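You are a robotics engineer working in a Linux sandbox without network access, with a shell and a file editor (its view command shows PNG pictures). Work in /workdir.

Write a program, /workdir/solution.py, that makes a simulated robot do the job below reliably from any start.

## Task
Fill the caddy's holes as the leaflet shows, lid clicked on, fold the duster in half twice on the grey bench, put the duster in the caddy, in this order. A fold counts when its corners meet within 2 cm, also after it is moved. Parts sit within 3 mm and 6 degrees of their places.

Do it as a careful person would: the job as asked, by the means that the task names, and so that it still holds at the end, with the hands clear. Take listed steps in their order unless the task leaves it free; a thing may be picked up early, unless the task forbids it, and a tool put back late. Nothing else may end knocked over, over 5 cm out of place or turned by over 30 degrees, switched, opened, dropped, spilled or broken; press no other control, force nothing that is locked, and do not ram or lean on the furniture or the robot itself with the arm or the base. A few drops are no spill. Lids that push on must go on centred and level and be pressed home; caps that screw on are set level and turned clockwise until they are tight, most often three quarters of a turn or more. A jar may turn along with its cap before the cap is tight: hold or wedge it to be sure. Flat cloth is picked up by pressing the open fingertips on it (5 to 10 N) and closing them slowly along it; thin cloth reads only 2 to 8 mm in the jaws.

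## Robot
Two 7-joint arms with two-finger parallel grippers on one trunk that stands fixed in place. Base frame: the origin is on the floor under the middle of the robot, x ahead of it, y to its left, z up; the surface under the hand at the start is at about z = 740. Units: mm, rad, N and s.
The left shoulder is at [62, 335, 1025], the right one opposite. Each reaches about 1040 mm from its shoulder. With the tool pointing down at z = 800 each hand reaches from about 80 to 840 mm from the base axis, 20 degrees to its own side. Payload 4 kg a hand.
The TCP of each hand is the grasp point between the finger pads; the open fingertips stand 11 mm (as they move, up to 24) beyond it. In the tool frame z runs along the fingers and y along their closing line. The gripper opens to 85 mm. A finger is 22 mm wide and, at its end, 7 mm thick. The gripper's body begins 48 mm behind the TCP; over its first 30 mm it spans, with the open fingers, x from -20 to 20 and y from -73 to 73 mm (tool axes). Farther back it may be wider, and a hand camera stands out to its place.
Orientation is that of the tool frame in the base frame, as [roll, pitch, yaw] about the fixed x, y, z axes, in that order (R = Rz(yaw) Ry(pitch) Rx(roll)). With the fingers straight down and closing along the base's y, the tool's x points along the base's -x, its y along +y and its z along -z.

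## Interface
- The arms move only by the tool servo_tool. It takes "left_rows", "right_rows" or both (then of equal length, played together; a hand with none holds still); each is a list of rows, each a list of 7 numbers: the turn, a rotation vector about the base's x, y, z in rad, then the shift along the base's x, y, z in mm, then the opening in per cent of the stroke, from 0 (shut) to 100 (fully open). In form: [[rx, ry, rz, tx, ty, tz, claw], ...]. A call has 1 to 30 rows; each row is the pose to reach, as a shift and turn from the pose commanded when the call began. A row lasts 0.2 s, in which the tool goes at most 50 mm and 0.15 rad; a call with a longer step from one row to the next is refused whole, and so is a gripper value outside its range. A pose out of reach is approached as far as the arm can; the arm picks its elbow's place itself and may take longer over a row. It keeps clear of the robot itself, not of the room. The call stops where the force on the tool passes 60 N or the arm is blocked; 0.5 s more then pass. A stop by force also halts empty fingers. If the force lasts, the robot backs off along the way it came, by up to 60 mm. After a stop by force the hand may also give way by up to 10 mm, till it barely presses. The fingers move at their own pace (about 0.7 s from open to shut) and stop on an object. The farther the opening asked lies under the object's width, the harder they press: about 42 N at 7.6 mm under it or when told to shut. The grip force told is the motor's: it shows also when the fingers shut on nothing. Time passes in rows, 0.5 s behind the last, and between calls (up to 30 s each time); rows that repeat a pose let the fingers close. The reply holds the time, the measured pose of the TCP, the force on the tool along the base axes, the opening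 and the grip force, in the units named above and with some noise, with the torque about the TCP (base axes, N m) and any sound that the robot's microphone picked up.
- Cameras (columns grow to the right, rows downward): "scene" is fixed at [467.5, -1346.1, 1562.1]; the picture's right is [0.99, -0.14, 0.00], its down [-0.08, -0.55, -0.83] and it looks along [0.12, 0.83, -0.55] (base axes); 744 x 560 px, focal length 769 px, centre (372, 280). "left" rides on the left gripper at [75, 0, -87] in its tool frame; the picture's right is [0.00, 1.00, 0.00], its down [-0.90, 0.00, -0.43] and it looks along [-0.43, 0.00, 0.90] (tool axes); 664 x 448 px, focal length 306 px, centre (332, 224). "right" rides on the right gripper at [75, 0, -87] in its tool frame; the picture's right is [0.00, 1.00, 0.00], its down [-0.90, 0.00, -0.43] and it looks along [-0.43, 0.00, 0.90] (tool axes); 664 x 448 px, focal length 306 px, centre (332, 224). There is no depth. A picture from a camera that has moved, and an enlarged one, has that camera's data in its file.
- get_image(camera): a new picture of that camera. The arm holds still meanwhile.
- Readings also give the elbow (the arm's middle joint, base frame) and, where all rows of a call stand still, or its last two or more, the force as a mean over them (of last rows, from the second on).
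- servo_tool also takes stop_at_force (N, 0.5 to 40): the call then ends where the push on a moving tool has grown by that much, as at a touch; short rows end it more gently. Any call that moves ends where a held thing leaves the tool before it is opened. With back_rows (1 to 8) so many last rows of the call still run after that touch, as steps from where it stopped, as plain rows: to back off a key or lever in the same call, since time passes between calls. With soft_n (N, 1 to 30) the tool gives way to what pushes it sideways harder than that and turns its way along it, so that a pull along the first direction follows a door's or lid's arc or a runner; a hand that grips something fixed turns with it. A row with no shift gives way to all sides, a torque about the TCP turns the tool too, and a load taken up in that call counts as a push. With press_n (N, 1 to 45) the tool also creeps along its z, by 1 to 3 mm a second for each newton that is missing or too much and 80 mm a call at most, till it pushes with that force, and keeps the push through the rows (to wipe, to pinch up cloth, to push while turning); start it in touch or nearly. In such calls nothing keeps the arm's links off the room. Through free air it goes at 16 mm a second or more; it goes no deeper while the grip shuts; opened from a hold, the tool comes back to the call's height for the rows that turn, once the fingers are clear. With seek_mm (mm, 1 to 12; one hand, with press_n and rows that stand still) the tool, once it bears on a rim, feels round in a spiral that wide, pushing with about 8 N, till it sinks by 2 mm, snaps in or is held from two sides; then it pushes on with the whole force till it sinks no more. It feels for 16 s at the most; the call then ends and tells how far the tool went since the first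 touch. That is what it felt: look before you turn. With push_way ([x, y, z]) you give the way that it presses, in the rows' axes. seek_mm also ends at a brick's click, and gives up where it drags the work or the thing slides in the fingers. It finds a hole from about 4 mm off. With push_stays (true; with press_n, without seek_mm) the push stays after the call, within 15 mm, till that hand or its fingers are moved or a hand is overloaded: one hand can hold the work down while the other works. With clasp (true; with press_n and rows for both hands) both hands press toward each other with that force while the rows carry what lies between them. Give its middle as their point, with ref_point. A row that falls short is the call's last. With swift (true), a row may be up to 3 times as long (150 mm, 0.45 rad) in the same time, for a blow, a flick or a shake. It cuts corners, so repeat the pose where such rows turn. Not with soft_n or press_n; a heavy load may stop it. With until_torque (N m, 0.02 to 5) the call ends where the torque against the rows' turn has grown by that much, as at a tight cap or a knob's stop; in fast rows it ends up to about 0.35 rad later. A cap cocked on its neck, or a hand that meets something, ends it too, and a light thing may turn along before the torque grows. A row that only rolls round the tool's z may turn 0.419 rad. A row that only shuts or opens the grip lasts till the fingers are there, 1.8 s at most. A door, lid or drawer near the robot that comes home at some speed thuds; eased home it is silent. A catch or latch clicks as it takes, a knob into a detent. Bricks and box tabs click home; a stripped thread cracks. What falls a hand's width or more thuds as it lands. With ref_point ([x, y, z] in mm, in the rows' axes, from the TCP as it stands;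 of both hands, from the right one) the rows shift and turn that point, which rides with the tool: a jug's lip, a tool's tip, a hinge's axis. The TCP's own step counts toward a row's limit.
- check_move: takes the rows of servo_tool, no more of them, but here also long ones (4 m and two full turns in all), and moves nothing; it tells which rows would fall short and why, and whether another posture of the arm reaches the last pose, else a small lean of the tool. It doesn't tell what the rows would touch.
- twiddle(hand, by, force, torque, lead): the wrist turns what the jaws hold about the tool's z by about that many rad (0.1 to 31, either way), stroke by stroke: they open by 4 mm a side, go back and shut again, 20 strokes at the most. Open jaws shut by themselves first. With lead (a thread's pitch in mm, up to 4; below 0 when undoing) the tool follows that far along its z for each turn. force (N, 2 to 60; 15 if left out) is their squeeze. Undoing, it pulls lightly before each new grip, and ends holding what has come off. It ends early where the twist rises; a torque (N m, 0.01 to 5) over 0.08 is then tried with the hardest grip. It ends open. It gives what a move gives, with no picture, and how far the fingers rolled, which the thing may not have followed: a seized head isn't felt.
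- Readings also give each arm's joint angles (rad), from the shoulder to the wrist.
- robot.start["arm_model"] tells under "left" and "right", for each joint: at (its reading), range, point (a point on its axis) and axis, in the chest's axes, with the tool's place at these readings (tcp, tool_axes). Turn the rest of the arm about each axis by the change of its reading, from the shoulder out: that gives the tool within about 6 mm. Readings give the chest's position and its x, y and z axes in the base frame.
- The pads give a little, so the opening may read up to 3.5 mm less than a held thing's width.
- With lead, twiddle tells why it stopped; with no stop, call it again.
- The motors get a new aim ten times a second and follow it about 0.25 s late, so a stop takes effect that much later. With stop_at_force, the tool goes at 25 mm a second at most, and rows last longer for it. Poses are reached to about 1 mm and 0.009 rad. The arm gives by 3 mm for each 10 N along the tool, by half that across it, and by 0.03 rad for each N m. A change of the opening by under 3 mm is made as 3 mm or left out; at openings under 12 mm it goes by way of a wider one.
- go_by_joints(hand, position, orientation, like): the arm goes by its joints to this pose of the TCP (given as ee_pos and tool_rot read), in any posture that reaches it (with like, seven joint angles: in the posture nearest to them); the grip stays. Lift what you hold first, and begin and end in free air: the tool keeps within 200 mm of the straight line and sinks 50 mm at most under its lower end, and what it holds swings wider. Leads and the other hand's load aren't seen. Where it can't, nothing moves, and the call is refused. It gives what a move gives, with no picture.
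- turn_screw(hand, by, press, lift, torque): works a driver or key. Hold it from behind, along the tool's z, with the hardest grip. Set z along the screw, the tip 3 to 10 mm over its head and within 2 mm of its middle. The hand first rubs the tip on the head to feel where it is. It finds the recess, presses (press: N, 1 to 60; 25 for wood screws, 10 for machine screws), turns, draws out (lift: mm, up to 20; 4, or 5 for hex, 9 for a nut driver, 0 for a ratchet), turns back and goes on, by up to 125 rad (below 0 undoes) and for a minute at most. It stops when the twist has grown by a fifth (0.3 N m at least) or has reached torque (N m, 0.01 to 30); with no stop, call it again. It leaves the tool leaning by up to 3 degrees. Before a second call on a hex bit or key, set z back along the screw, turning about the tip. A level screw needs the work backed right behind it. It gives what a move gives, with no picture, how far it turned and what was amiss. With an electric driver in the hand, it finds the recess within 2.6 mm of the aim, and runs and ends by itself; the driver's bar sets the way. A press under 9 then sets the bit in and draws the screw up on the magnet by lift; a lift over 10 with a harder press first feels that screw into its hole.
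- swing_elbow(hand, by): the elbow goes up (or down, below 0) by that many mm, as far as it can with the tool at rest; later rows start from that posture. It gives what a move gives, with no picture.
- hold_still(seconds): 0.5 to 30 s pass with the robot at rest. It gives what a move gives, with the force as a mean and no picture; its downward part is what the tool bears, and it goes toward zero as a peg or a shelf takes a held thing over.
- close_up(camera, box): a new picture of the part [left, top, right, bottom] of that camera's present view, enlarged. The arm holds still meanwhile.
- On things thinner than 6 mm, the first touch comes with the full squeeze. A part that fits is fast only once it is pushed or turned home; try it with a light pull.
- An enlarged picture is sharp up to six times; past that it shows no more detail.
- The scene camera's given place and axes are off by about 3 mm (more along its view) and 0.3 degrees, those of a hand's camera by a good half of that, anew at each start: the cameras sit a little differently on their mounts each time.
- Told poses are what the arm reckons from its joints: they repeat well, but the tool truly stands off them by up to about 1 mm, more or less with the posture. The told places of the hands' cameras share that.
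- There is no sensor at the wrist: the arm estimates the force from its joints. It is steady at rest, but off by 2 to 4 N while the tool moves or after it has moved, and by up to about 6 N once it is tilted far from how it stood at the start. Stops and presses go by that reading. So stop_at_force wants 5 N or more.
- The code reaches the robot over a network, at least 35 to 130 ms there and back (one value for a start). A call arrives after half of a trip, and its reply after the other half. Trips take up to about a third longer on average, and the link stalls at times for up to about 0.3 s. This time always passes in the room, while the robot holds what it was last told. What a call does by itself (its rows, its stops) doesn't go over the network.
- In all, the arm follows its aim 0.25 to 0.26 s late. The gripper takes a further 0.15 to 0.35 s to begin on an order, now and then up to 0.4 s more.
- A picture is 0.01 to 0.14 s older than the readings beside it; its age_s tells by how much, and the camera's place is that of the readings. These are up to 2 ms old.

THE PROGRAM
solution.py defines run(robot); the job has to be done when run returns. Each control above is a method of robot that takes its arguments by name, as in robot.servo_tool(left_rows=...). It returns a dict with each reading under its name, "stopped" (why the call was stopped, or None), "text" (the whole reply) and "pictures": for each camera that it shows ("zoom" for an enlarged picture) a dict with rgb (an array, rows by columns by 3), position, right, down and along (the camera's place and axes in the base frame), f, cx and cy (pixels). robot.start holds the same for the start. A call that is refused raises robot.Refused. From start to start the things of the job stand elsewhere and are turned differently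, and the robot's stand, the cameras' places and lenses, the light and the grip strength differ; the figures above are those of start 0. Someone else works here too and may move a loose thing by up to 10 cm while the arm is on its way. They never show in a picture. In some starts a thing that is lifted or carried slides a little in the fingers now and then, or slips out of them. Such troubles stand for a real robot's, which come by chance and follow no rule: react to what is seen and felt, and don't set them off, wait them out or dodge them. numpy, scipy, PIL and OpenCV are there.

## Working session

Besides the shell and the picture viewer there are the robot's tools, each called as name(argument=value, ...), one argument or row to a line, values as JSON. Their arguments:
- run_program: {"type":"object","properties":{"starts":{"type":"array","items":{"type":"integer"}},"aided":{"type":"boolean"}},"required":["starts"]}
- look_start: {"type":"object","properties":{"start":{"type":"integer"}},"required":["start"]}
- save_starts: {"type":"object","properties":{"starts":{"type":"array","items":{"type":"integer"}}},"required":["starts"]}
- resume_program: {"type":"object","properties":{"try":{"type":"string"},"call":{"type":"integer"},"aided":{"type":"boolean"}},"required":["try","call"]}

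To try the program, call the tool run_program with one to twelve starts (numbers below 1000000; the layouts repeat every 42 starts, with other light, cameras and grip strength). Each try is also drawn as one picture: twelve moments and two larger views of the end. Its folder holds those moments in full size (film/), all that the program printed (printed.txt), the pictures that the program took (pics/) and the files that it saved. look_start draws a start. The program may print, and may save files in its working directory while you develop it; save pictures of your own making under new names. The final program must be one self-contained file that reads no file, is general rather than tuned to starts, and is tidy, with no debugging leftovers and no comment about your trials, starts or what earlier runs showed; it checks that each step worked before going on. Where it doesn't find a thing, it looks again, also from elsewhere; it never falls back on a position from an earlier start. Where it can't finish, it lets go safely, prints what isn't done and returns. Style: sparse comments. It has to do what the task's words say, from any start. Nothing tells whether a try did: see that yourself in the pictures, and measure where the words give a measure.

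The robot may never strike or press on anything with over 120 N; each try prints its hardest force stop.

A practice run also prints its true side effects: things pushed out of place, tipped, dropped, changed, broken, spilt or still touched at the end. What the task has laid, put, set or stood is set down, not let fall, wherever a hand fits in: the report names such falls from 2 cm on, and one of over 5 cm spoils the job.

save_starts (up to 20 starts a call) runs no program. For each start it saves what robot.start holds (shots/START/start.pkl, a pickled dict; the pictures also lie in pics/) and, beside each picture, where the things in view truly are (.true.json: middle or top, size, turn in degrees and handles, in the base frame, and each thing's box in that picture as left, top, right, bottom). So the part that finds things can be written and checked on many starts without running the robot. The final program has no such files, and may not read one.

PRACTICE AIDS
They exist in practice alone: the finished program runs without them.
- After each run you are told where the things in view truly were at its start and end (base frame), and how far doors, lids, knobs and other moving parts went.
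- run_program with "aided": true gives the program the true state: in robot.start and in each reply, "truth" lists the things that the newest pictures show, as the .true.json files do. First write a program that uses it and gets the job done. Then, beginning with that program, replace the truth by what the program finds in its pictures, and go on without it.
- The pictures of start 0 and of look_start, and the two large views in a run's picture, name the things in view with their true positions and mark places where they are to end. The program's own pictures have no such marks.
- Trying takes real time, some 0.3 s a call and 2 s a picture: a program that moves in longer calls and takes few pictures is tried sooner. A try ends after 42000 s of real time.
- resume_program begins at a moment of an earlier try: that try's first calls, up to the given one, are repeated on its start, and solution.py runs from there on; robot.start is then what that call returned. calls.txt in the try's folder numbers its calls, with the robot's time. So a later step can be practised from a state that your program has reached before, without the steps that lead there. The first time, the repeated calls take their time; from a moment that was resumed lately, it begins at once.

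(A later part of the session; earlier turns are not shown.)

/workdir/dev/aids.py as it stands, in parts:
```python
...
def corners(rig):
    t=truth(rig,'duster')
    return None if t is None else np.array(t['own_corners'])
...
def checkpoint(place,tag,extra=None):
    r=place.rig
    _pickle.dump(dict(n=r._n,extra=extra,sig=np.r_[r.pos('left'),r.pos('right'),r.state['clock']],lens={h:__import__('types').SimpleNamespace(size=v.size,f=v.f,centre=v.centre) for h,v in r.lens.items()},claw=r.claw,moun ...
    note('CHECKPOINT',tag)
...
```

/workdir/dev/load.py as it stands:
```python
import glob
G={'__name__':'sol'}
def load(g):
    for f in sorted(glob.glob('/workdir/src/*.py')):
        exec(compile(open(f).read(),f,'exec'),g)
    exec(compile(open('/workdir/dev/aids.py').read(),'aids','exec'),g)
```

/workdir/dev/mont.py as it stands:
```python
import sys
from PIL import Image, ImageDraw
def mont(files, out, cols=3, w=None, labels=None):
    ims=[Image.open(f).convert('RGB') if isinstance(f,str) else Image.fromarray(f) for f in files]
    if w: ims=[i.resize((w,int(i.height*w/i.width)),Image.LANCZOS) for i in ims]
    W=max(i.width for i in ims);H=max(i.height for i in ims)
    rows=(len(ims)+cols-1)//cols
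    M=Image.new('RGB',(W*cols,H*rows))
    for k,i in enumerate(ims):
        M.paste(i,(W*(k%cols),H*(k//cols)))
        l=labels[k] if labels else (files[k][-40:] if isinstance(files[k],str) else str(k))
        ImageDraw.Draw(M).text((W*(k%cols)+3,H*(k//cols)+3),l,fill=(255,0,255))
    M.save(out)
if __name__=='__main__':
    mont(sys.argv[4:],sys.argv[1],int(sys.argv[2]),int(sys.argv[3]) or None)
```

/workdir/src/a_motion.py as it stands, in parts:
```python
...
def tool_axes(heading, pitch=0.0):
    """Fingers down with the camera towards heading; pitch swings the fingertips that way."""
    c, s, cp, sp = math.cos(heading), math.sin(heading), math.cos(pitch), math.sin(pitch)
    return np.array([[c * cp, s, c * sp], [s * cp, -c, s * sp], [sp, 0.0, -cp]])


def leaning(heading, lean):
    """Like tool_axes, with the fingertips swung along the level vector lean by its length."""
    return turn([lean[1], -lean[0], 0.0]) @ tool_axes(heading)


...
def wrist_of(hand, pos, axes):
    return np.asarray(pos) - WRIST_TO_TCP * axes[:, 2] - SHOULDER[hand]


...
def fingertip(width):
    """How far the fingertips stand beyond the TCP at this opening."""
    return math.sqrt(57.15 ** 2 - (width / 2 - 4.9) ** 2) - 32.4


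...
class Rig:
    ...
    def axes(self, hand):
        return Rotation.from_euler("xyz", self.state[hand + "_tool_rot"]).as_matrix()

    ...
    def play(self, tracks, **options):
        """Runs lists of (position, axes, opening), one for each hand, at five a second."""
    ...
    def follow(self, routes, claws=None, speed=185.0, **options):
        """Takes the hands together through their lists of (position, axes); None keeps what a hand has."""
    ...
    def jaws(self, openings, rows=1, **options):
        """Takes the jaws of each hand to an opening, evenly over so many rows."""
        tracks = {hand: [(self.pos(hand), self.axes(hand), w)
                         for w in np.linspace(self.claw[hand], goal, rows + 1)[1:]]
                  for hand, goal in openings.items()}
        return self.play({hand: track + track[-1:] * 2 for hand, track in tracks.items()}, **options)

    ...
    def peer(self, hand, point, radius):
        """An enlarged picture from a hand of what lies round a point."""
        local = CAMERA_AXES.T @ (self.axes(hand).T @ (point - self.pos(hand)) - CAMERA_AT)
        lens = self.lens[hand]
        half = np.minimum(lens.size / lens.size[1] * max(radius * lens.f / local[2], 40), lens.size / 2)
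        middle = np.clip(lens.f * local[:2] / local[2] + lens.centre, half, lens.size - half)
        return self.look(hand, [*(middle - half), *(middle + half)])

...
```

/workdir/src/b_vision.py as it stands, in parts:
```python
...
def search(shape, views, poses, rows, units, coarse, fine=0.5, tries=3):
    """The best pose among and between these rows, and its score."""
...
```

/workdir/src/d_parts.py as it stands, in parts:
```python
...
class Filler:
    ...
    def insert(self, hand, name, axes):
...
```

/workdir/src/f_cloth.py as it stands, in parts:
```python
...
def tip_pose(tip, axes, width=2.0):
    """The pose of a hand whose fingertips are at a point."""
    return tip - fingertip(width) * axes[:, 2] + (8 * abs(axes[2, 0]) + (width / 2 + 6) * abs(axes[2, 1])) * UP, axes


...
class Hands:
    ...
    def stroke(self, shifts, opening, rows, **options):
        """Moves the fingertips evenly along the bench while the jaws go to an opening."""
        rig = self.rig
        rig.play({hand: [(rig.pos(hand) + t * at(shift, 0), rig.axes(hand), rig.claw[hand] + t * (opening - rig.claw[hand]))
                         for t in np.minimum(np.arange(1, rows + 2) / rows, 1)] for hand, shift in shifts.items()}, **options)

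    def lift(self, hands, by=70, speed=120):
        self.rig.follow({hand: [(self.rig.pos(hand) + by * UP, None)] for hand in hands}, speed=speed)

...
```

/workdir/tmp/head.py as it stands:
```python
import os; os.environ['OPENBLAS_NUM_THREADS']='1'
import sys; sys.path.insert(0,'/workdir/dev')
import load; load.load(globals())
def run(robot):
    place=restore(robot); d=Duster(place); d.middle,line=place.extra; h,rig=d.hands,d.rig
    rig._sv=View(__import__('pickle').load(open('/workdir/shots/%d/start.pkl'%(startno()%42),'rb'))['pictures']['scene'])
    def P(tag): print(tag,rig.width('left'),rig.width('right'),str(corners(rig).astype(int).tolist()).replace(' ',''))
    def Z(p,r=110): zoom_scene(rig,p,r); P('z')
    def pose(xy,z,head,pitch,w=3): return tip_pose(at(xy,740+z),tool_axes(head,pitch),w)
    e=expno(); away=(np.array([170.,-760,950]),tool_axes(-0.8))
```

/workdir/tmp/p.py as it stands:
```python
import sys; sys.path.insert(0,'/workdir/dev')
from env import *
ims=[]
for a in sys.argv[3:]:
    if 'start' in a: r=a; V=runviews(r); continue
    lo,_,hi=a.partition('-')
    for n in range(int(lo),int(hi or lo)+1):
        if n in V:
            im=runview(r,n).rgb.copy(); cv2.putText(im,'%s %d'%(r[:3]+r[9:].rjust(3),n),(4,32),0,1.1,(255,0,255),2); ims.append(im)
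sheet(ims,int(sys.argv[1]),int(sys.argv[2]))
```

```bash
cd /workdir; for r in 040 041 048; do echo == $r; tail -n +11 runs/${r}_start*/solution.py | cut -c1-220 | head -16; cat runs/${r}_start*/printed.txt | cut -c1-200; done; python3 tmp/p.py 4 480 040_start21 194-230 048_start21 208-250 029_start21 190-230 030_start21 190-230
```

```text
== 040
    k=corners(rig); K1,K2=k[[1,2],:2].mean(0),k[[0,3],:2].mean(0); yaw=bearing(K1-K2); u,v=way(yaw),way(yaw+math.pi/2)
    h.opening=54; bite=13
    C={'right':at(K1,yaw-math.pi/4),'left':at(K1+150*v,yaw+math.pi/4)}
    plan={hd:(ahead(c,-bite),tool_axes(c[2],-0.1)) for hd,c in C.items()}
    h.go(h.over(plan,70),h.opening)
    for hd,c in C.items():
        tip=Outline([rig.peer(hd,at(ahead(c,-10),CLOTH_Z),70)],c[:2],least=300).corner(c,40); print(hd,tip.point-c[:2])
        plan[hd]=at(tip.point-bite*way(c[2]),c[2]),plan[hd][1]
    h.pinch(plan,{hd:-3*way(c[2]) for hd,c in C.items()})
    Z(at(K1+40*v,780),80)
    spin=[math.pi/4,0,-math.pi/3][e]
    def stop(s,z,t,inset=10):
        return z,{hd:at(K1-s*u+(inset if hd=='right' else 156-inset)*v,C[hd][2]-SIDE[hd]*spin*t) for hd in HANDS}
    L=norm(K1-K2)
    h.sweep([stop(45,80,0.3),stop(100,120,0.7),stop(156,130,1)],100); print('T',h.tension()); Z(at(K1-156*u+70*v,820),150)
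    h.sweep([stop(215,112,1),stop(L-45,70,1),stop(L-16,30,1),stop(L-12,14,1)],80); print('T',h.tension()); Z(at(K2+70*v,770),100)
right [ 2.4 -0.1]
left [ -9.9 -24.2]
z 2.3 1.3 [[378,-61,742],[670,-37,783],[685,-19,741],[378,-51,741]]
Traceback (most recent call last):
  File "solution.py", line 25, in run
    h.sweep([stop(45,80,0.3),stop(100,120,0.7),stop(156,130,1)],100); print('T',h.tension()); Z(at(K1-156*u+70*v,820),150)
    ~~~~~~~^^^^^^^^^^^^^^^^^^^^^^^^^^^^^^^^^^^^^^^^^^^^^^^^^^^^^^^^^
  File "/workdir/src/f_cloth.py", line 173, in sweep
    raise Failed("the hands did not reach their places")
<run_path>.Failed: the hands did not reach their places
== 041
    h.opening=66; PRESS['press_n']=11; passes=[]
    for start,onward in itertools.product((line,line+[0,0,math.pi]),(1,-1)):
        spots={hd:at(out_of(start,(0,onward*(HALF-24)*SIDE[hd])),start[2]+math.pi/2) for hd in HANDS}
        swing=wrap(math.pi/2-start[2])
        passes.append(Pass(0,{},spots,start,at((315-35+HALF,110),start[2]+swing)))
    c=d.choose(passes,1); plan=c.spots
    h.go(h.over(plan,70),h.opening); h.pinch(plan,{hd:np.zeros(2) for hd in HANDS})
    d.hold={hd:moved(at(h.tip(hd),s[2]),c.start,np.zeros(3)) for hd,(s,_) in plan.items()}; d.length=HALF
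    d.hoist(c.start,ahead(c.goal,-HALF-45)); print(h.tension())
    h.sweep(d.stops(c.goal,(-HALF-45,HALF+8),(-148,134),(-22,20),(0,4)),100); P('laid')
    rig.jaws(dict.fromkeys(HANDS,14),1)
    rig.follow({hd:[(rig.pos(hd)+at(u*way(c.goal[2]),z),None) for u,z in ((10,10),(50,10),(55,90))] for hd in HANDS},dict.fromkeys(HANDS,30),60)
    d.middle=ahead(c.goal,-43)[:2]; h.withdraw()
    strip,size=d.look(CLOTH_Z+1).box(0); print(strip,size); Z(at(d.middle,740),150)
    checkpoint(place,'once',(d.middle,strip))
Traceback (most recent call last):
  File "solution.py", line 17, in run
    h.go(h.over(plan,70),h.opening); h.pinch(plan,{hd:np.zeros(2) for hd in HANDS})
                                     ~~~~~~~^^^^^^^^^^^^^^^^^^^^^^^^^^^^^^^^^^^^^^^
  File "/workdir/src/f_cloth.py", line 152, in pinch
    self.check_hold(plan)
    ~~~~~~~~~~~~~~~^^^^^^
  File "/workdir/src/f_cloth.py", line 159, in check_hold
    raise Failed("the duster is not in the jaws")
<run_path>.Failed: the duster is not in the jaws
== 048
    k=corners(rig); K2,K1=k[[1,2],:2].mean(0),k[[0,3],:2].mean(0); u,v=way(0),way(math.pi/2)
    h.opening=60; bite=14
    C={'right':at(K1,-3*math.pi/4),'left':at(K1+150*v,3*math.pi/4)}; H={hd:wrap(c[2]+math.pi) for hd,c in C.items()}
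    plan={hd:(ahead(c,-bite),tool_axes(H[hd],0.3)) for hd,c in C.items()}
    rig.follow({hd:[p] for hd,p in h.over(plan,70).items()},dict.fromkeys(HANDS,h.opening))
    for hd,c in C.items():
        tip=Outline([rig.peer(hd,at(ahead(c,-10),CLOTH_Z),70)],c[:2],least=300).corner(c,40); print(hd,tip.point-c[:2])
        plan[hd]=at(tip.point-bite*way(c[2]),c[2]),plan[hd][1]
    h.pinch(plan,{hd:-3*way(c[2]) for hd,c in C.items()})
    Z(at(K1+40*v,780),80)
    spin=[math.pi/2,math.pi/4,0][e]
    def go(*st): rig.follow({hd:[tip_pose(at(K1+s*u+(13 if hd=='right' else 139)*v,740+z),leaning(H[hd]+SIDE[hd]*spin*t,np.array([0.2*(1-t),-0.17*SIDE[hd]]))) for s,z,t in st] for hd in HANDS},speed=90)
    L=norm(K1-K2)
    go((45,80,0.3),(100,120,0.7),(156,130,1)); print('T',h.tension()); Z(at(K1+156*u+70*v,820),120)
    go((215,112,1),(L-45,70,1),(L-22,30,1),(L-18,14,1)); print('T',h.tension()); Z(at(K2+70*v,770),80)
    rig.jaws(dict.fromkeys(HANDS,40),4); h.lift(HANDS,130); Z(at(K2+70*v,760),80)
right [-1.3  1.4]
left [1.5 4. ]
Traceback (most recent call last):
  File "solution.py", line 19, in run
    h.pinch(plan,{hd:-3*way(c[2]) for hd,c in C.items()})
    ~~~~~~~^^^^^^^^^^^^^^^^^^^^^^^^^^^^^^^^^^^^^^^^^^^^^^
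  File "/workdir/src/f_cloth.py", line 152, in pinch
    self.check_hold(plan)
    ~~~~~~~~~~~~~~~^^^^^^
  File "/workdir/src/f_cloth.py", line 159, in check_hold
    raise Failed("the duster is not in the jaws")
<run_path>.Failed: the duster is not in the jaws
```

View /workdir/tmp/a.png

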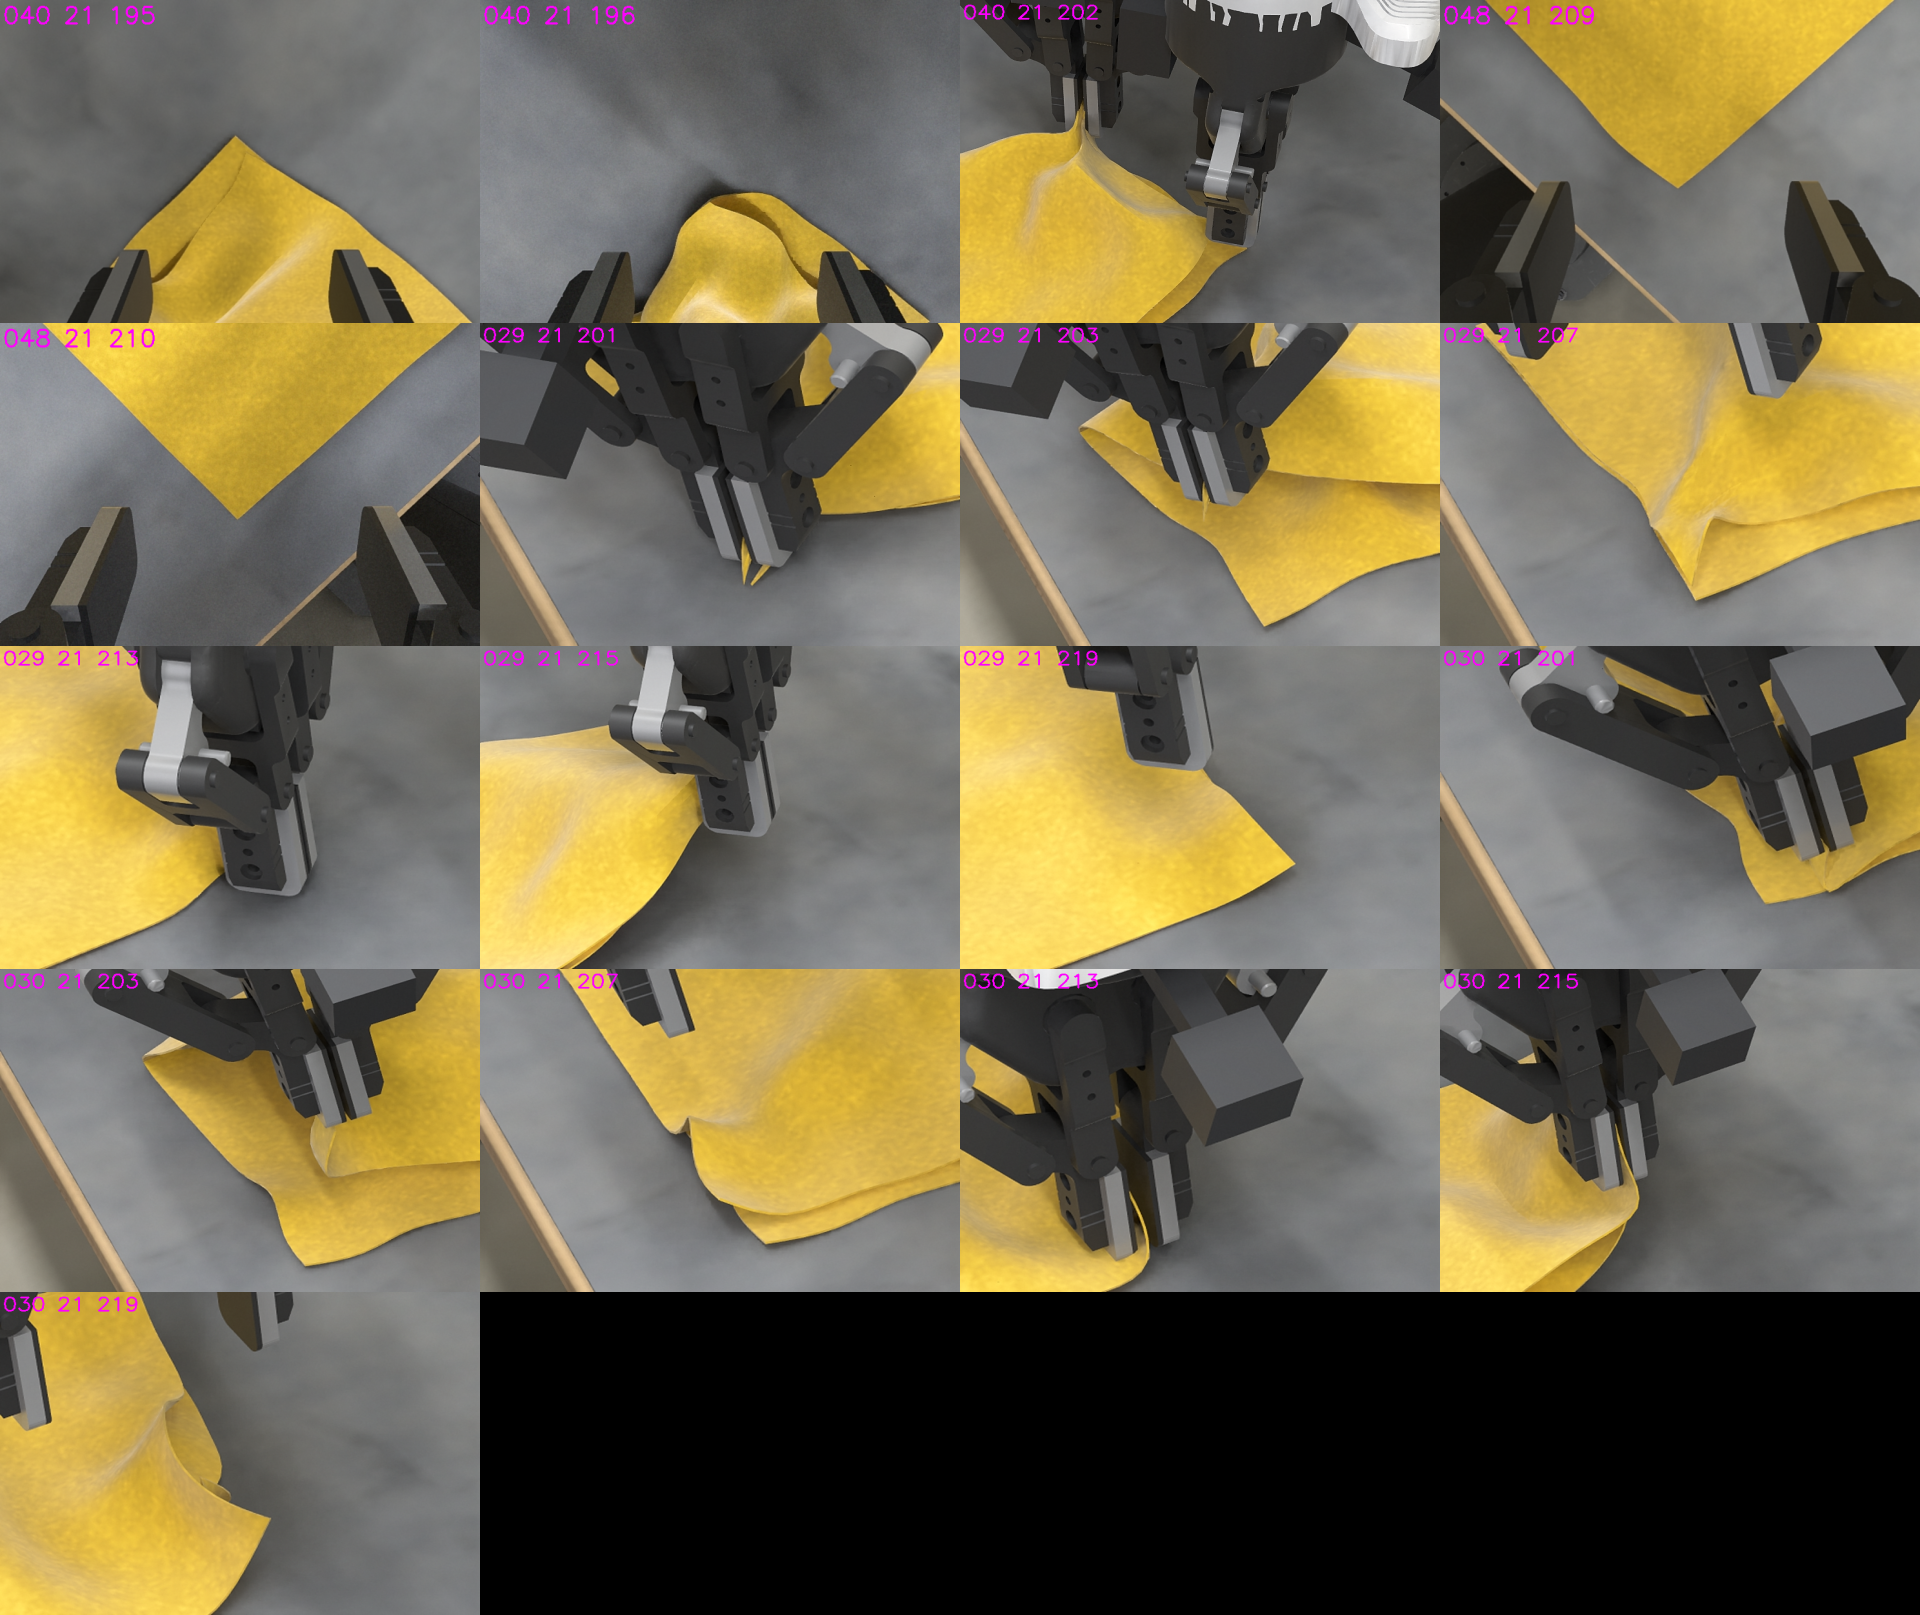

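```bash
cd /workdir; tail -5 runs/035_start21/notes.txt | cut -c1-250; cat runs/035_start21/printed.txt | tail -3; python3 tmp/p.py 3 600 035_start21 214-222; sed -n 1,80p dev/env.py
```

```text
[193 t352] CHECKPOINT once
[200 t362]   >> stopped in row 2 (right hand): the held thing left the tool; the commanded pose is now the measured one
[219 t389]   
[219 t389] LOOK area 0.23 [[587, 7, 741], [584, 9, 760], [580, -6, 745], [593, 5, 742]] sides [6, 19, 21, 17] open 0.25 top 780.00 w 85.30 85.30
[219 t389] CHECKPOINT twice
z 1.6 1.6 [[587,3,741],[567,-44,837],[570,-47,842],[592,-4,741]]
z 1.6 1.6 [[587,7,741],[576,3,760],[580,0,765],[593,5,742]]
z 40.3 40.3 [[587,7,741],[584,9,760],[580,-6,745],[593,5,742]]
import sys,pickle,json,glob,os; sys.path.insert(0,'/workdir/dev')
import load; load.load(globals())
from mont import mont
from PIL import Image
def mkview(d):
    v=View.__new__(View); v.__dict__.update(d); return v
def fileview(png):
    d=json.load(open(png[:-4]+'.json')); d['rgb']=np.array(Image.open(png).convert('RGB')); return View(d)
def true_of(s):
    T={}
    for k in (s%42,s%42+42,s%42+84):
        for f in glob.glob(f'/workdir/shots/{k}/pics/*.true.json'):
            for t in json.load(open(f))['things']: T[t['name']]=t
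    return T
def mkview(d,cast=None):
    return View(dict(rgb=d['rgb'],position=d['origin'],right=d['frame'][:,0],down=d['frame'][:,1],along=d['frame'][:,2],f=d['f'],cx=d['centre'][0]+.5,cy=d['centre'][1]+.5),cast)
def draw(im,v,shape,origins,axes,col=(0,255,0),k=1):
    p,t,seen=shape.outline(v,origins,axes)
    for q in v.project(p[0][seen[0]]):
        if abs(q).max()<5000: cv2.circle(im,tuple(np.round(((q+.5)*k-.5)*16).astype(int).tolist()),16,col,-1,cv2.LINE_AA,4)
    return im
def runviews(run):
    out={}
    with open(f'/workdir/runs/{run}/views.pkl','rb') as f:
        while True:
            try: r=pickle.load(f)
            except EOFError: break
            out[r[0]]=r
    return out
def runfile(run,n):
    fs=sorted(f for f in glob.glob(f'/workdir/runs/{run}/pics/*.png') if not os.path.basename(f).startswith('000_'))
    fs.sort(key=lambda f:int(os.path.basename(f).split('_')[0]))
    ks=sorted(runviews(run)); return fs[len(fs)-len(ks)+ks.index(n)]
def runview(run,n):
    r=runviews(run)[n]; f=runfile(run,n)
    d=json.load(open(f[:-4]+'.json')); d['rgb']=np.array(Image.open(f).convert('RGB')); v=View(d,r[3])
    if r[2]: v.ride(*r[2])
    v.state=r[4]; v.cam=r[1]; v.hand=r[2]
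    return v
def sheet(ims,cols,w=500,out='/workdir/tmp/a.png'):
    h=int(w*ims[0].shape[0]/ims[0].shape[1]); ims=[cv2.resize(np.ascontiguousarray(i),(w,h),interpolation=cv2.INTER_AREA) for i in ims]
    ims+= [0*ims[0]]*(-len(ims)%cols)
    Image.fromarray(np.vstack([np.hstack(ims[i:i+cols]) for i in range(0,len(ims),cols)])).save(out)
def layout(s):
    b,c,l,d,parts,box=pickle.load(open('/workdir/tmp/layouts.pkl','rb'))[s%42]
    p=Workplace(None); p.bench,p.caddy,p.leaflet=b,c,l; p.duster=d; p.start_parts=parts; p.box=box
    p.parts={n:(at(out_of(c,HOLES[n]),CADDY_FLOOR),np.eye(3)) for n in HOLES}
    return p
def plan_im(p,polys=(),label=''):
    im=np.full((200,300,3),255,np.uint8); f=lambda q:np.c_[160-np.array(q)[:,1]/6.2,195-np.array(q)[:,0]/6.2].astype(np.int32)
    R=lambda fr,a,b,c=None:out_of(fr,[(a,b),(-a,b),(-a,-b if c is None else c),(a,-b if c is None else c)])
    cv2.polylines(im,[f(R(p.bench,360,620))],True,(0,0,0)); cv2.fillPoly(im,[f(R(p.caddy,113,155))],(200,150,90)); cv2.fillPoly(im,[f(R(p.caddy,113,-71,-155))],(130,60,30)); cv2.fillPoly(im,[f(R(p.leaflet,210,100))],(150,150,255))
    cv2.fillPoly(im,[f(p.box)],(240,220,0))
    for q in f(list(p.start_parts.values())): cv2.circle(im,tuple(q.tolist()),3,(0,0,200),-1)
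    for h in HANDS: cv2.circle(im,tuple(f([SHOULDER[h]])[0].tolist()),int(712/6.2),(0,180,0))
    for q in polys: cv2.polylines(im,[f(q)],True,(255,0,0))
    cv2.putText(im,label,(2,12),0,0.45,(255,0,255)); return im
def looks(run,cams=('left',),r=260,mark=True):
    ims=[]
    for n,rec in sorted(runviews(run).items()):
        if rec[1] not in cams: continue
        v=runview(run,n); t=[t for t in v.state.get('truth') or [] if t['name']=='duster']
        if rec[1]=='scene':
            h=v.rgb.shape[0]; im=cv2.resize(v.rgb[:,(v.rgb.shape[1]-h)//2:][:,:h],(520,520))
        else:
            y=v.yellow()
            if y.sum()<800 or v.origin[2]<1000 or v.f>345: continue
            c=v.on_level(np.argwhere(y).mean(0)[::-1],742) if not t else t[0]['centre']
            s=np.linspace(r,-r,520); P=at(c,742)+np.dstack([*np.meshgrid(s,s,indexing='ij'),np.zeros((520,520))])
            im=cv2.remap(v.rgb,v.project(P).astype(np.float32),None,cv2.INTER_CUBIC)
            if t and mark:
                for i,k in enumerate(t[0]['own_corners']):
                    q=v.on_level(v.project(np.array(k)),742); cv2.circle(im,(int(260-(q[1]-c[1])*260/r),int(260-(q[0]-c[0])*260/r)),4,[(255,0,0),(0,160,0),(0,0,255),(255,255,255)][i],-1)
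        cv2.putText(im,'%s %d'%(run,n),(4,22),0,0.7,(255,0,255),2); ims.append(im)
    return ims
```

View /workdir/tmp/a.png

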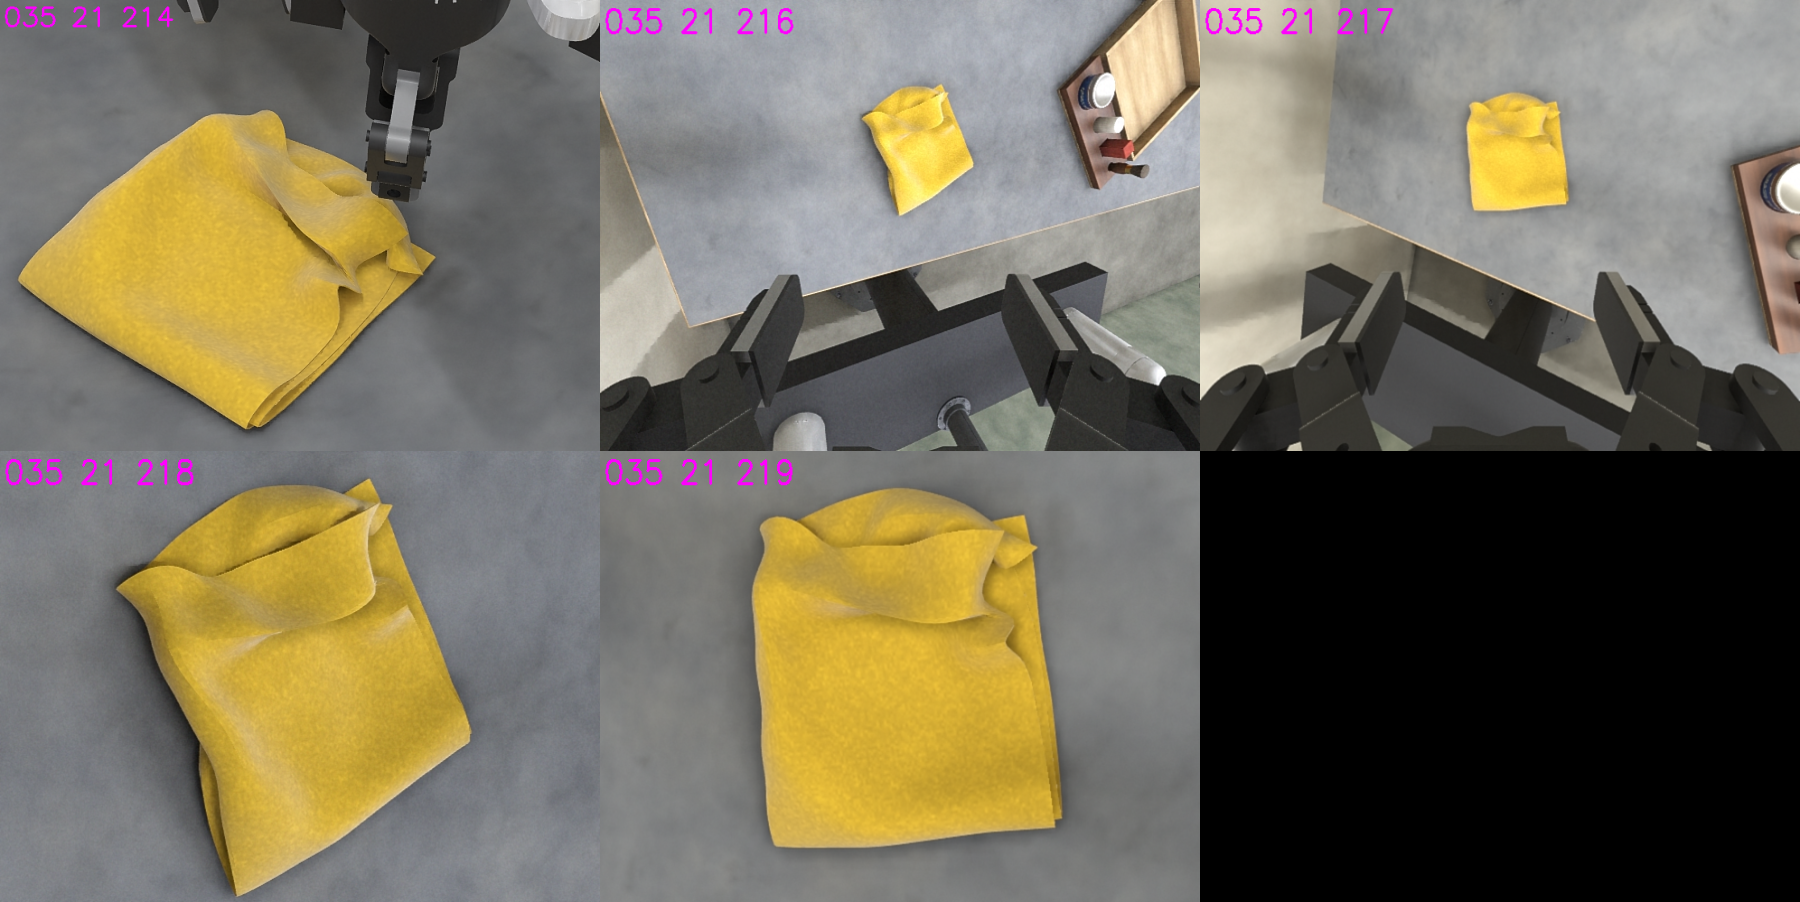

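```bash
cd /workdir; echo 0 > tmp/exp; cat tmp/head.py - > solution.py <<'EOF'
    tau,over=[(0.5,24),(0.75,24),(0.5,30)][e]
    E=315.; Y={'left':82.,'right':-42.}
    ax=lambda hd,t:leaning(SIDE[hd]*math.pi/2,np.array([t,0]))
    def jaw(hd,x,z,t,w):
        a=ax(hd,t); n=np.array([-math.cos(t),0,-math.sin(t)])
        return np.array([x,Y[hd],740+z])-w/2*n-fingertip(w)*a[:,2],a
    def go(*st,w,sp=60,**o): rig.follow({hd:[jaw(hd,*s,w) for s in st] for hd in HANDS},dict.fromkeys(HANDS,w),sp,**o)
    def look(): rig.peer('right',h.tip('right'),55)
    go((420,60,0.15),w=4,sp=185); go((420,8,0.15),w=4); go((420,3,0.15),w=4,sp=14)
    PR={**PRESS,'press_n':5}; rig.jaws(dict.fromkeys(HANDS,4),1,**PR)
    h.stroke({hd:np.array([E-over-365,0]) for hd in HANDS},4,8,**PR); h.lift(HANDS,40); P('dragged')
    W=70
    go((E-over-22,25,tau),w=W,sp=100); go((E-over+3,-22,tau),w=W); look()
    go((E-over+4,-9,tau),(E-14,3,tau),(E-7,10,tau),w=W,sp=30); look()
    go((E-3,6,tau),w=W,sp=30)
    ws=[*np.linspace(W,0,11)[1:],0,0,0]; lag=[W,W]+ws
    rig.play({hd:[(*jaw(hd,E-3,6,tau,max(l,2)),w) for w,l in zip(ws,lag)] for hd in HANDS}); look(); P('shut')
    go((E+20,55,tau),w=0,sp=80); Z(np.array([E+20,0,790]),90)
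    k=corners(rig); far=k[:,0].max(); L=far-E
    go((E+70,105,0.7*tau),(E+140,128,0.3*tau),w=0,sp=90); Z(np.array([E+150,0,820]),130)
    go((far-85,110,0),(far-40,65,-0.05),(far-24,30,-0.05),(far-21,8,-0.05),w=0,sp=80); look(); Z(np.array([far-70,0,760]),100)
    rig.jaws(dict.fromkeys(HANDS,30),3); look()
    go((far-26,7,-0.05),(far+12,7,-0.05),(far,90,0.1),w=30,sp=50); look(); Z(np.array([far-70,0,760]),100)
    checkpoint(place,'twice',(np.array([far-78,20]),line))
EOF
```

```text
(no output)
```

resume_program(
  try="044_start21",
  call=207,
  aided=true,
)

```text
start 21: the program ran to its end; ended at 429 s after 26 calls; force stops 0; side effects: none; picture: runs/055_start21/film.png
truly, at the start (base frame, mm): wooden caddy middle [560.0, -427.0, 757.0], turned -147.0 degrees; blue polish can middle [440.0, 119.0, 761.0], turned -165.0 degrees; white lime stick middle [455.0, -145.0, 768.0], turned 70.0 degrees; red rouge bar middle [416.0, -15.0, 771.0], turned 55.0 degrees; dabbing brush middle [384.0, -122.0, 781.0], turned -94.0 degrees; can lid middle [436.0, 245.0, 745.0], turned -158.0 degrees; duster middle [651.0, 141.0, 760.0], its own corners [[682.0, 242.0, 741.0], [663.0, 145.0, 741.0], [612.0, 3.0, 741.0], [648.0, 116.0, 756.0]], 19% lying open; grey bench top [675.0, -180.0, 740.0], turned -90.0 degrees; caddy top [583.0, -462.0, 746.0], turned -147.0 degrees
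truly, at the end (base frame, mm): wooden caddy middle [560.0, -427.0, 757.0], turned -147.0 degrees; blue polish can middle [561.0, -292.0, 767.0], turned 139.0 degrees; white lime stick middle [505.0, -328.0, 774.0], turned 73.0 degrees; red rouge bar middle [463.0, -357.0, 777.0], turned 33.0 degrees; dabbing brush middle [423.0, -382.0, 788.0], turned -91.0 degrees; can lid middle [561.0, -292.0, 786.0], turned -169.0 degrees; duster middle [451.0, 13.0, 741.0], its own corners [[293.0, -55.0, 735.0], [605.0, -64.0, 741.0], [611.0, -58.0, 741.0], [296.0, -55.0, 735.0]], 50% lying open; grey bench top [675.0, -180.0, 740.0], turned -90.0 degrees; caddy top [583.0, -463.0, 746.0], turned -147.0 degrees; leaflet middle [883.0, -241.0, 873.0], turned -98.0 degrees
dragged 3.6 3.9 [[293,-55,735],[605,-64,741],[611,-59,741],[296,-55,735]]
shut 0.0 0.0 [[293,-55,735],[605,-64,741],[611,-59,741],[296,-55,735]]
z 0.0 0.0 [[293,-55,735],[605,-64,741],[611,-59,741],[296,-55,735]]
z 0.0 0.0 [[293,-55,735],[605,-64,741],[611,-59,741],[296,-55,735]]
z 0.0 0.0 [[293,-55,735],[605,-64,741],[611,-59,741],[296,-55,735]]
z 29.9 29.9 [[293,-55,735],[605,-64,741],[611,-58,741],[296,-55,735]]
```

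```bash
cd /workdir; cut -c1-200 runs/055_start21/notes.txt; python3 tmp/p.py 4 480 055_start21 208-260
```

```text
[207 t379] restored /workdir/runs/044_start21/cp_once.pkl
[214 t399]   >> right hand out of reach, approached as far as the arm can: row 4 (row 4: the arm would meet the robot's body; short by 8.0 mm and 0.052 rad)
[215 t400]   >> right hand out of reach, approached as far as the arm can: row 2 (row 2: the arm would meet the robot's body; short by 11.0 mm and 0.017 rad)
[217 t403]   >> right hand out of reach, approached as far as the arm can: row 3 (row 3: the arm would meet the robot's body; short by 7.0 mm and 0.017 rad)
[233 t428] CHECKPOINT twice
```

View /workdir/tmp/a.png

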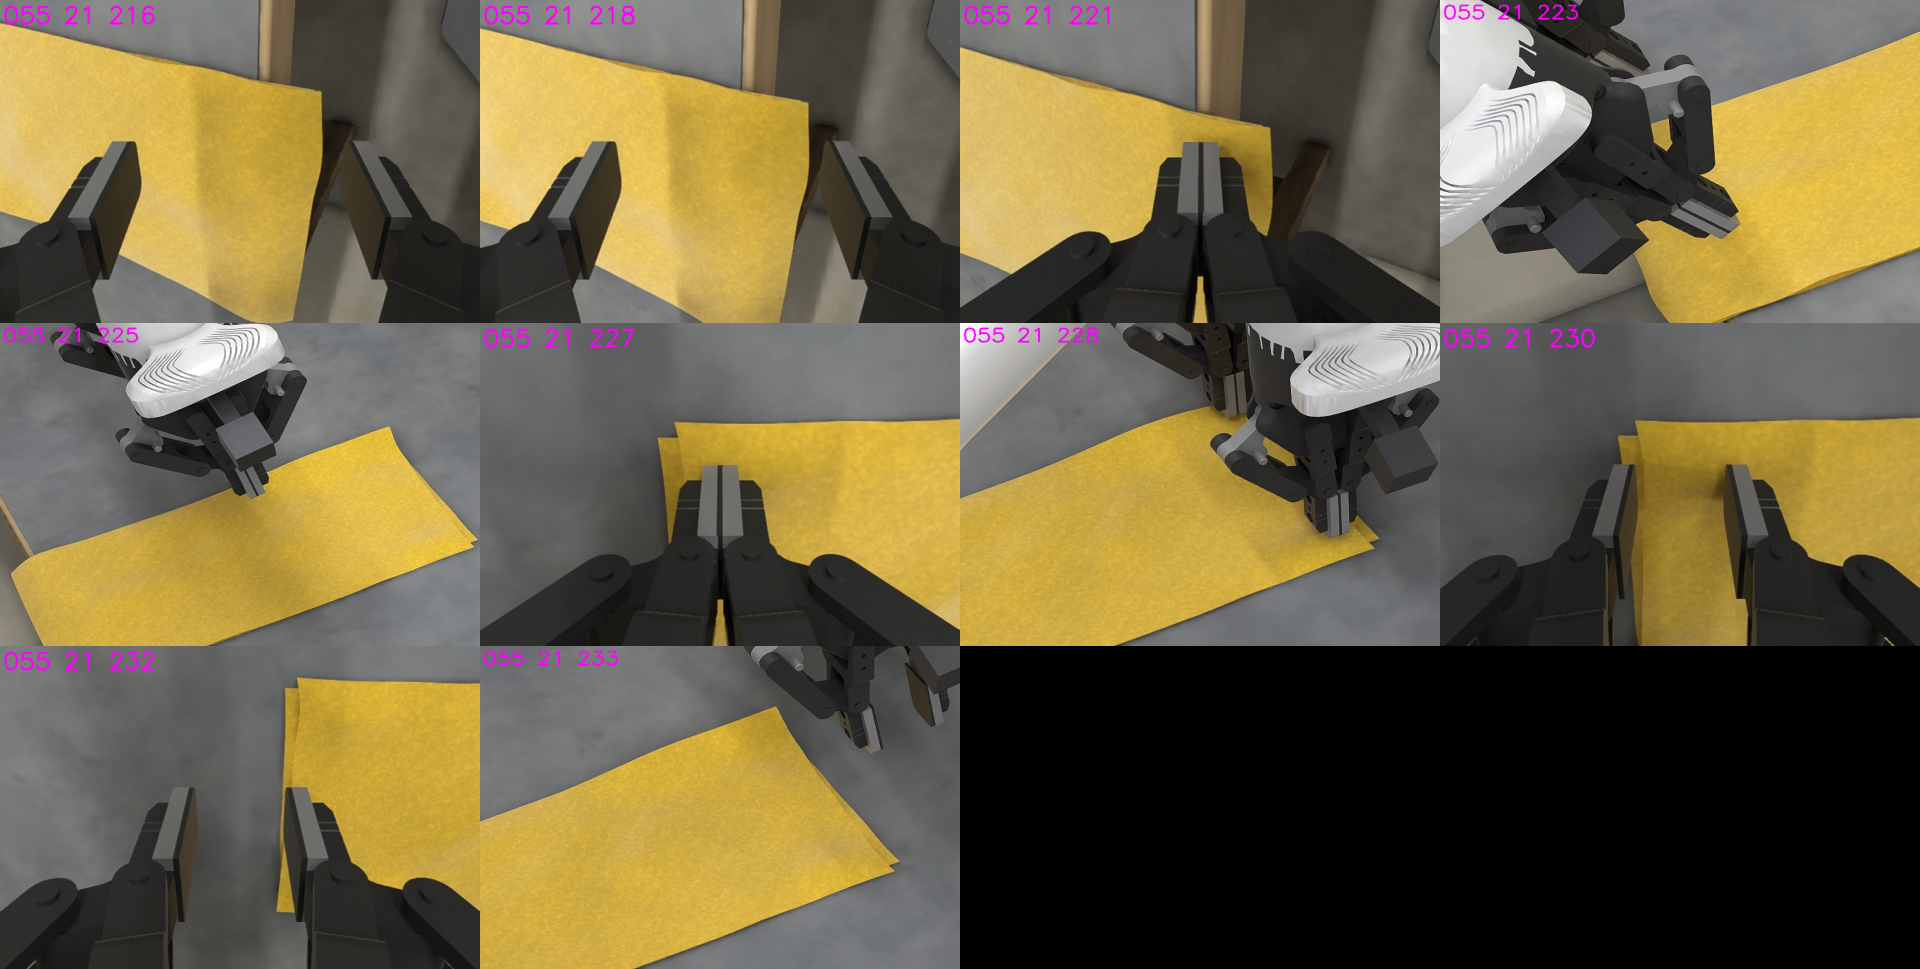

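```bash
cd /workdir; cp solution.py tmp/stub_scoop.py; grep -n "^21[3-9]" runs/055_start21/trace.txt | cut -c1-330; cat > solution.py <<'EOF'
import os; os.environ['OPENBLAS_NUM_THREADS']='1'
import sys; sys.path.insert(0,'/workdir/dev')
import load; load.load(globals())
def run(robot):
    import re
    rig=Rig(robot); out=open('probe.txt','w')
    rig.follow({'left':[(np.array([385.,510,1050]),tool_axes(0))],'right':[(np.array([430.,-100,1000]),tool_axes(-1.57))]})
    p0,a0=rig.pos('right'),rig.axes('right')
    for t,yaw in ((0.25,0),(0.5,0),(0.8,0),(0.6,0.8),(0.7,1.4)):
        for y in (-110,-70,-30,30,100,200):
            a=leaning(-math.pi/2+yaw,t*way(yaw)); xs=np.r_[430,400,np.arange(360,130,-10)]
            P=[tip_pose(np.array([x,y,745.]),a)[0] for x in xs]
            r=robot.check_move(right_rows=[[*map(float,Rotation.from_matrix(a@a0.T).as_rotvec()),*map(float,p-p0),50.] for p in P])
            m=re.search(r'row (\d+)',r['text']); i=int(m.group(1))-1 if m else -1
            print(t,yaw,y,xs[i],wrist_of('right',P[i],a)+SHOULDER['right'],r['text'][:260].replace('\n','|'),file=out)
    rig.look('scene',[0,100,330,400])
EOF
```

```text
6:213 t395.9 (23s) servo_tool {'left_rows': 2, 'right_rows': 2} l [344.3  82.3 802.4] hd90 lean[9. 0.] w3.6 F[ 0.6 -0.2  0.9] J[ 1.   0.5  0.3  2.2 -0.1  0.4 -2.2] r [344.8 -41.7 803.6] hd-90 lean[ 9. -0.] w3.9 F[ 0.1 -2.3 -0.4] J[ 1.2  0.6  0.4  2.1 -0.2  0.4 -2.2]  C[[293, -55, 735], [605, -64, 741], [611, -59, 741], [296, -55
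7:214 t398.7 (25s) servo_tool {'left_rows': 4, 'right_rows': 4} l [292.3  81.9 796.1] hd90 lean[29.  0.] w70.7 F[-0.6  0.5 -0.1] J[ 1.8  0.7  0.7  2.5 -0.6 -0.1 -2.2] r [300.2 -41.3 797.1] hd-90 lean[26. -0.] w69.9 F[ 2.6 -1.7  0.5] J[ 1.8  0.7  0.7  2.3 -0.2  0.1 -2.5]  C[[293, -55, 735], [605, -64, 741], [611, -59, 741], [296,
8:215 t400.4 (26s) servo_tool {'left_rows': 5, 'right_rows': 5} l [301.1  81.3 778.7] hd90 lean[29.  0.] w70.7 F[ 0.7 -0.4 -0.1] J[ 1.6  0.7  0.6  2.5 -0.8 -0.2 -2. ] r [302.3 -41.8 790.1] hd-90 lean[26.  0.] w69.9 F[ 2.3 -3.   1.2] J[ 1.7  0.7  0.7  2.3 -0.2  0.1 -2.5]  C[[293, -55, 735], [605, -64, 741], [611, -59, 741], [296,
9:216 t400.4 (26s) close_up {'camera': 'right', 'box': [133, 145, 529, 413]}  
10:217 t403.1 (27s) servo_tool {'left_rows': 11, 'right_rows': 11} l [309.6  81.6 770.3] hd90 lean[29. -0.] w70.7 F[-0.2 -0.6  0.4] J[ 1.5  0.7  0.5  2.5 -0.7 -0.2 -2. ] r [307.2 -41.7 781.7] hd-90 lean[27. -0.] w69.9 F[ 1.5 -2.1  1.9] J[ 1.7  0.7  0.7  2.3  0.2  0.  -3. ]  C[[293, -55, 735], [605, -64, 741], [611, -59, 741], [2
11:218 t403.1 (28s) close_up {'camera': 'right', 'box': [133, 145, 529, 413]}  
12:219 t405.2 (29s) servo_tool {'left_rows': 5, 'right_rows': 5} l [334.9  82.1 776.8] hd90 lean[29.  0.] w70.7 F[-0.6 -0.3  0.4] J[ 1.4  0.7  0.4  2.4 -0.9 -0.2 -1.8] r [334.3 -42.4 776.7] hd-90 lean[29.  0.] w69.9 F[ 2.2 -2.2  2.5] J[ 1.7  0.8  0.7  2.3  0.3 -0.  -3. ]  C[[293, -55, 735], [605, -64, 741], [611, -59, 741], [296
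```

run_program(
  starts=[21],
  aided=true,
)

```text
start 21: the program ran to its end; ended at 14 s after 33 calls; force stops 0; side effects: none; picture: runs/056_start21/film.png
truly, at the start (base frame, mm): wooden caddy middle [560.0, -427.0, 757.0], turned -147.0 degrees; blue polish can middle [440.0, 119.0, 761.0], turned -165.0 degrees; white lime stick middle [455.0, -145.0, 768.0], turned 70.0 degrees; red rouge bar middle [416.0, -15.0, 771.0], turned 55.0 degrees; dabbing brush middle [384.0, -122.0, 781.0], turned -94.0 degrees; can lid middle [436.0, 245.0, 745.0], turned -158.0 degrees; duster middle [651.0, 141.0, 760.0], its own corners [[682.0, 242.0, 741.0], [663.0, 145.0, 741.0], [612.0, 3.0, 741.0], [648.0, 116.0, 756.0]], 19% lying open; grey bench top [675.0, -180.0, 740.0], turned -90.0 degrees; caddy top [583.0, -462.0, 746.0], turned -147.0 degrees
truly, at the end (base frame, mm): wooden caddy middle [560.0, -427.0, 757.0], turned -147.0 degrees; blue polish can middle [440.0, 119.0, 761.0], turned -165.0 degrees; white lime stick middle [455.0, -145.0, 768.0], turned 70.0 degrees; red rouge bar middle [416.0, -15.0, 771.0], turned 55.0 degrees; dabbing brush middle [384.0, -122.0, 781.0], turned -94.0 degrees; can lid middle [436.0, 245.0, 745.0], turned -158.0 degrees; duster middle [651.0, 141.0, 760.0], its own corners [[682.0, 242.0, 741.0], [663.0, 145.0, 741.0], [612.0, 3.0, 741.0], [648.0, 116.0, 756.0]], 19% lying open; grey bench top [675.0, -180.0, 740.0], turned -90.0 degrees; caddy top [583.0, -462.0, 746.0], turned -147.0 degrees
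```

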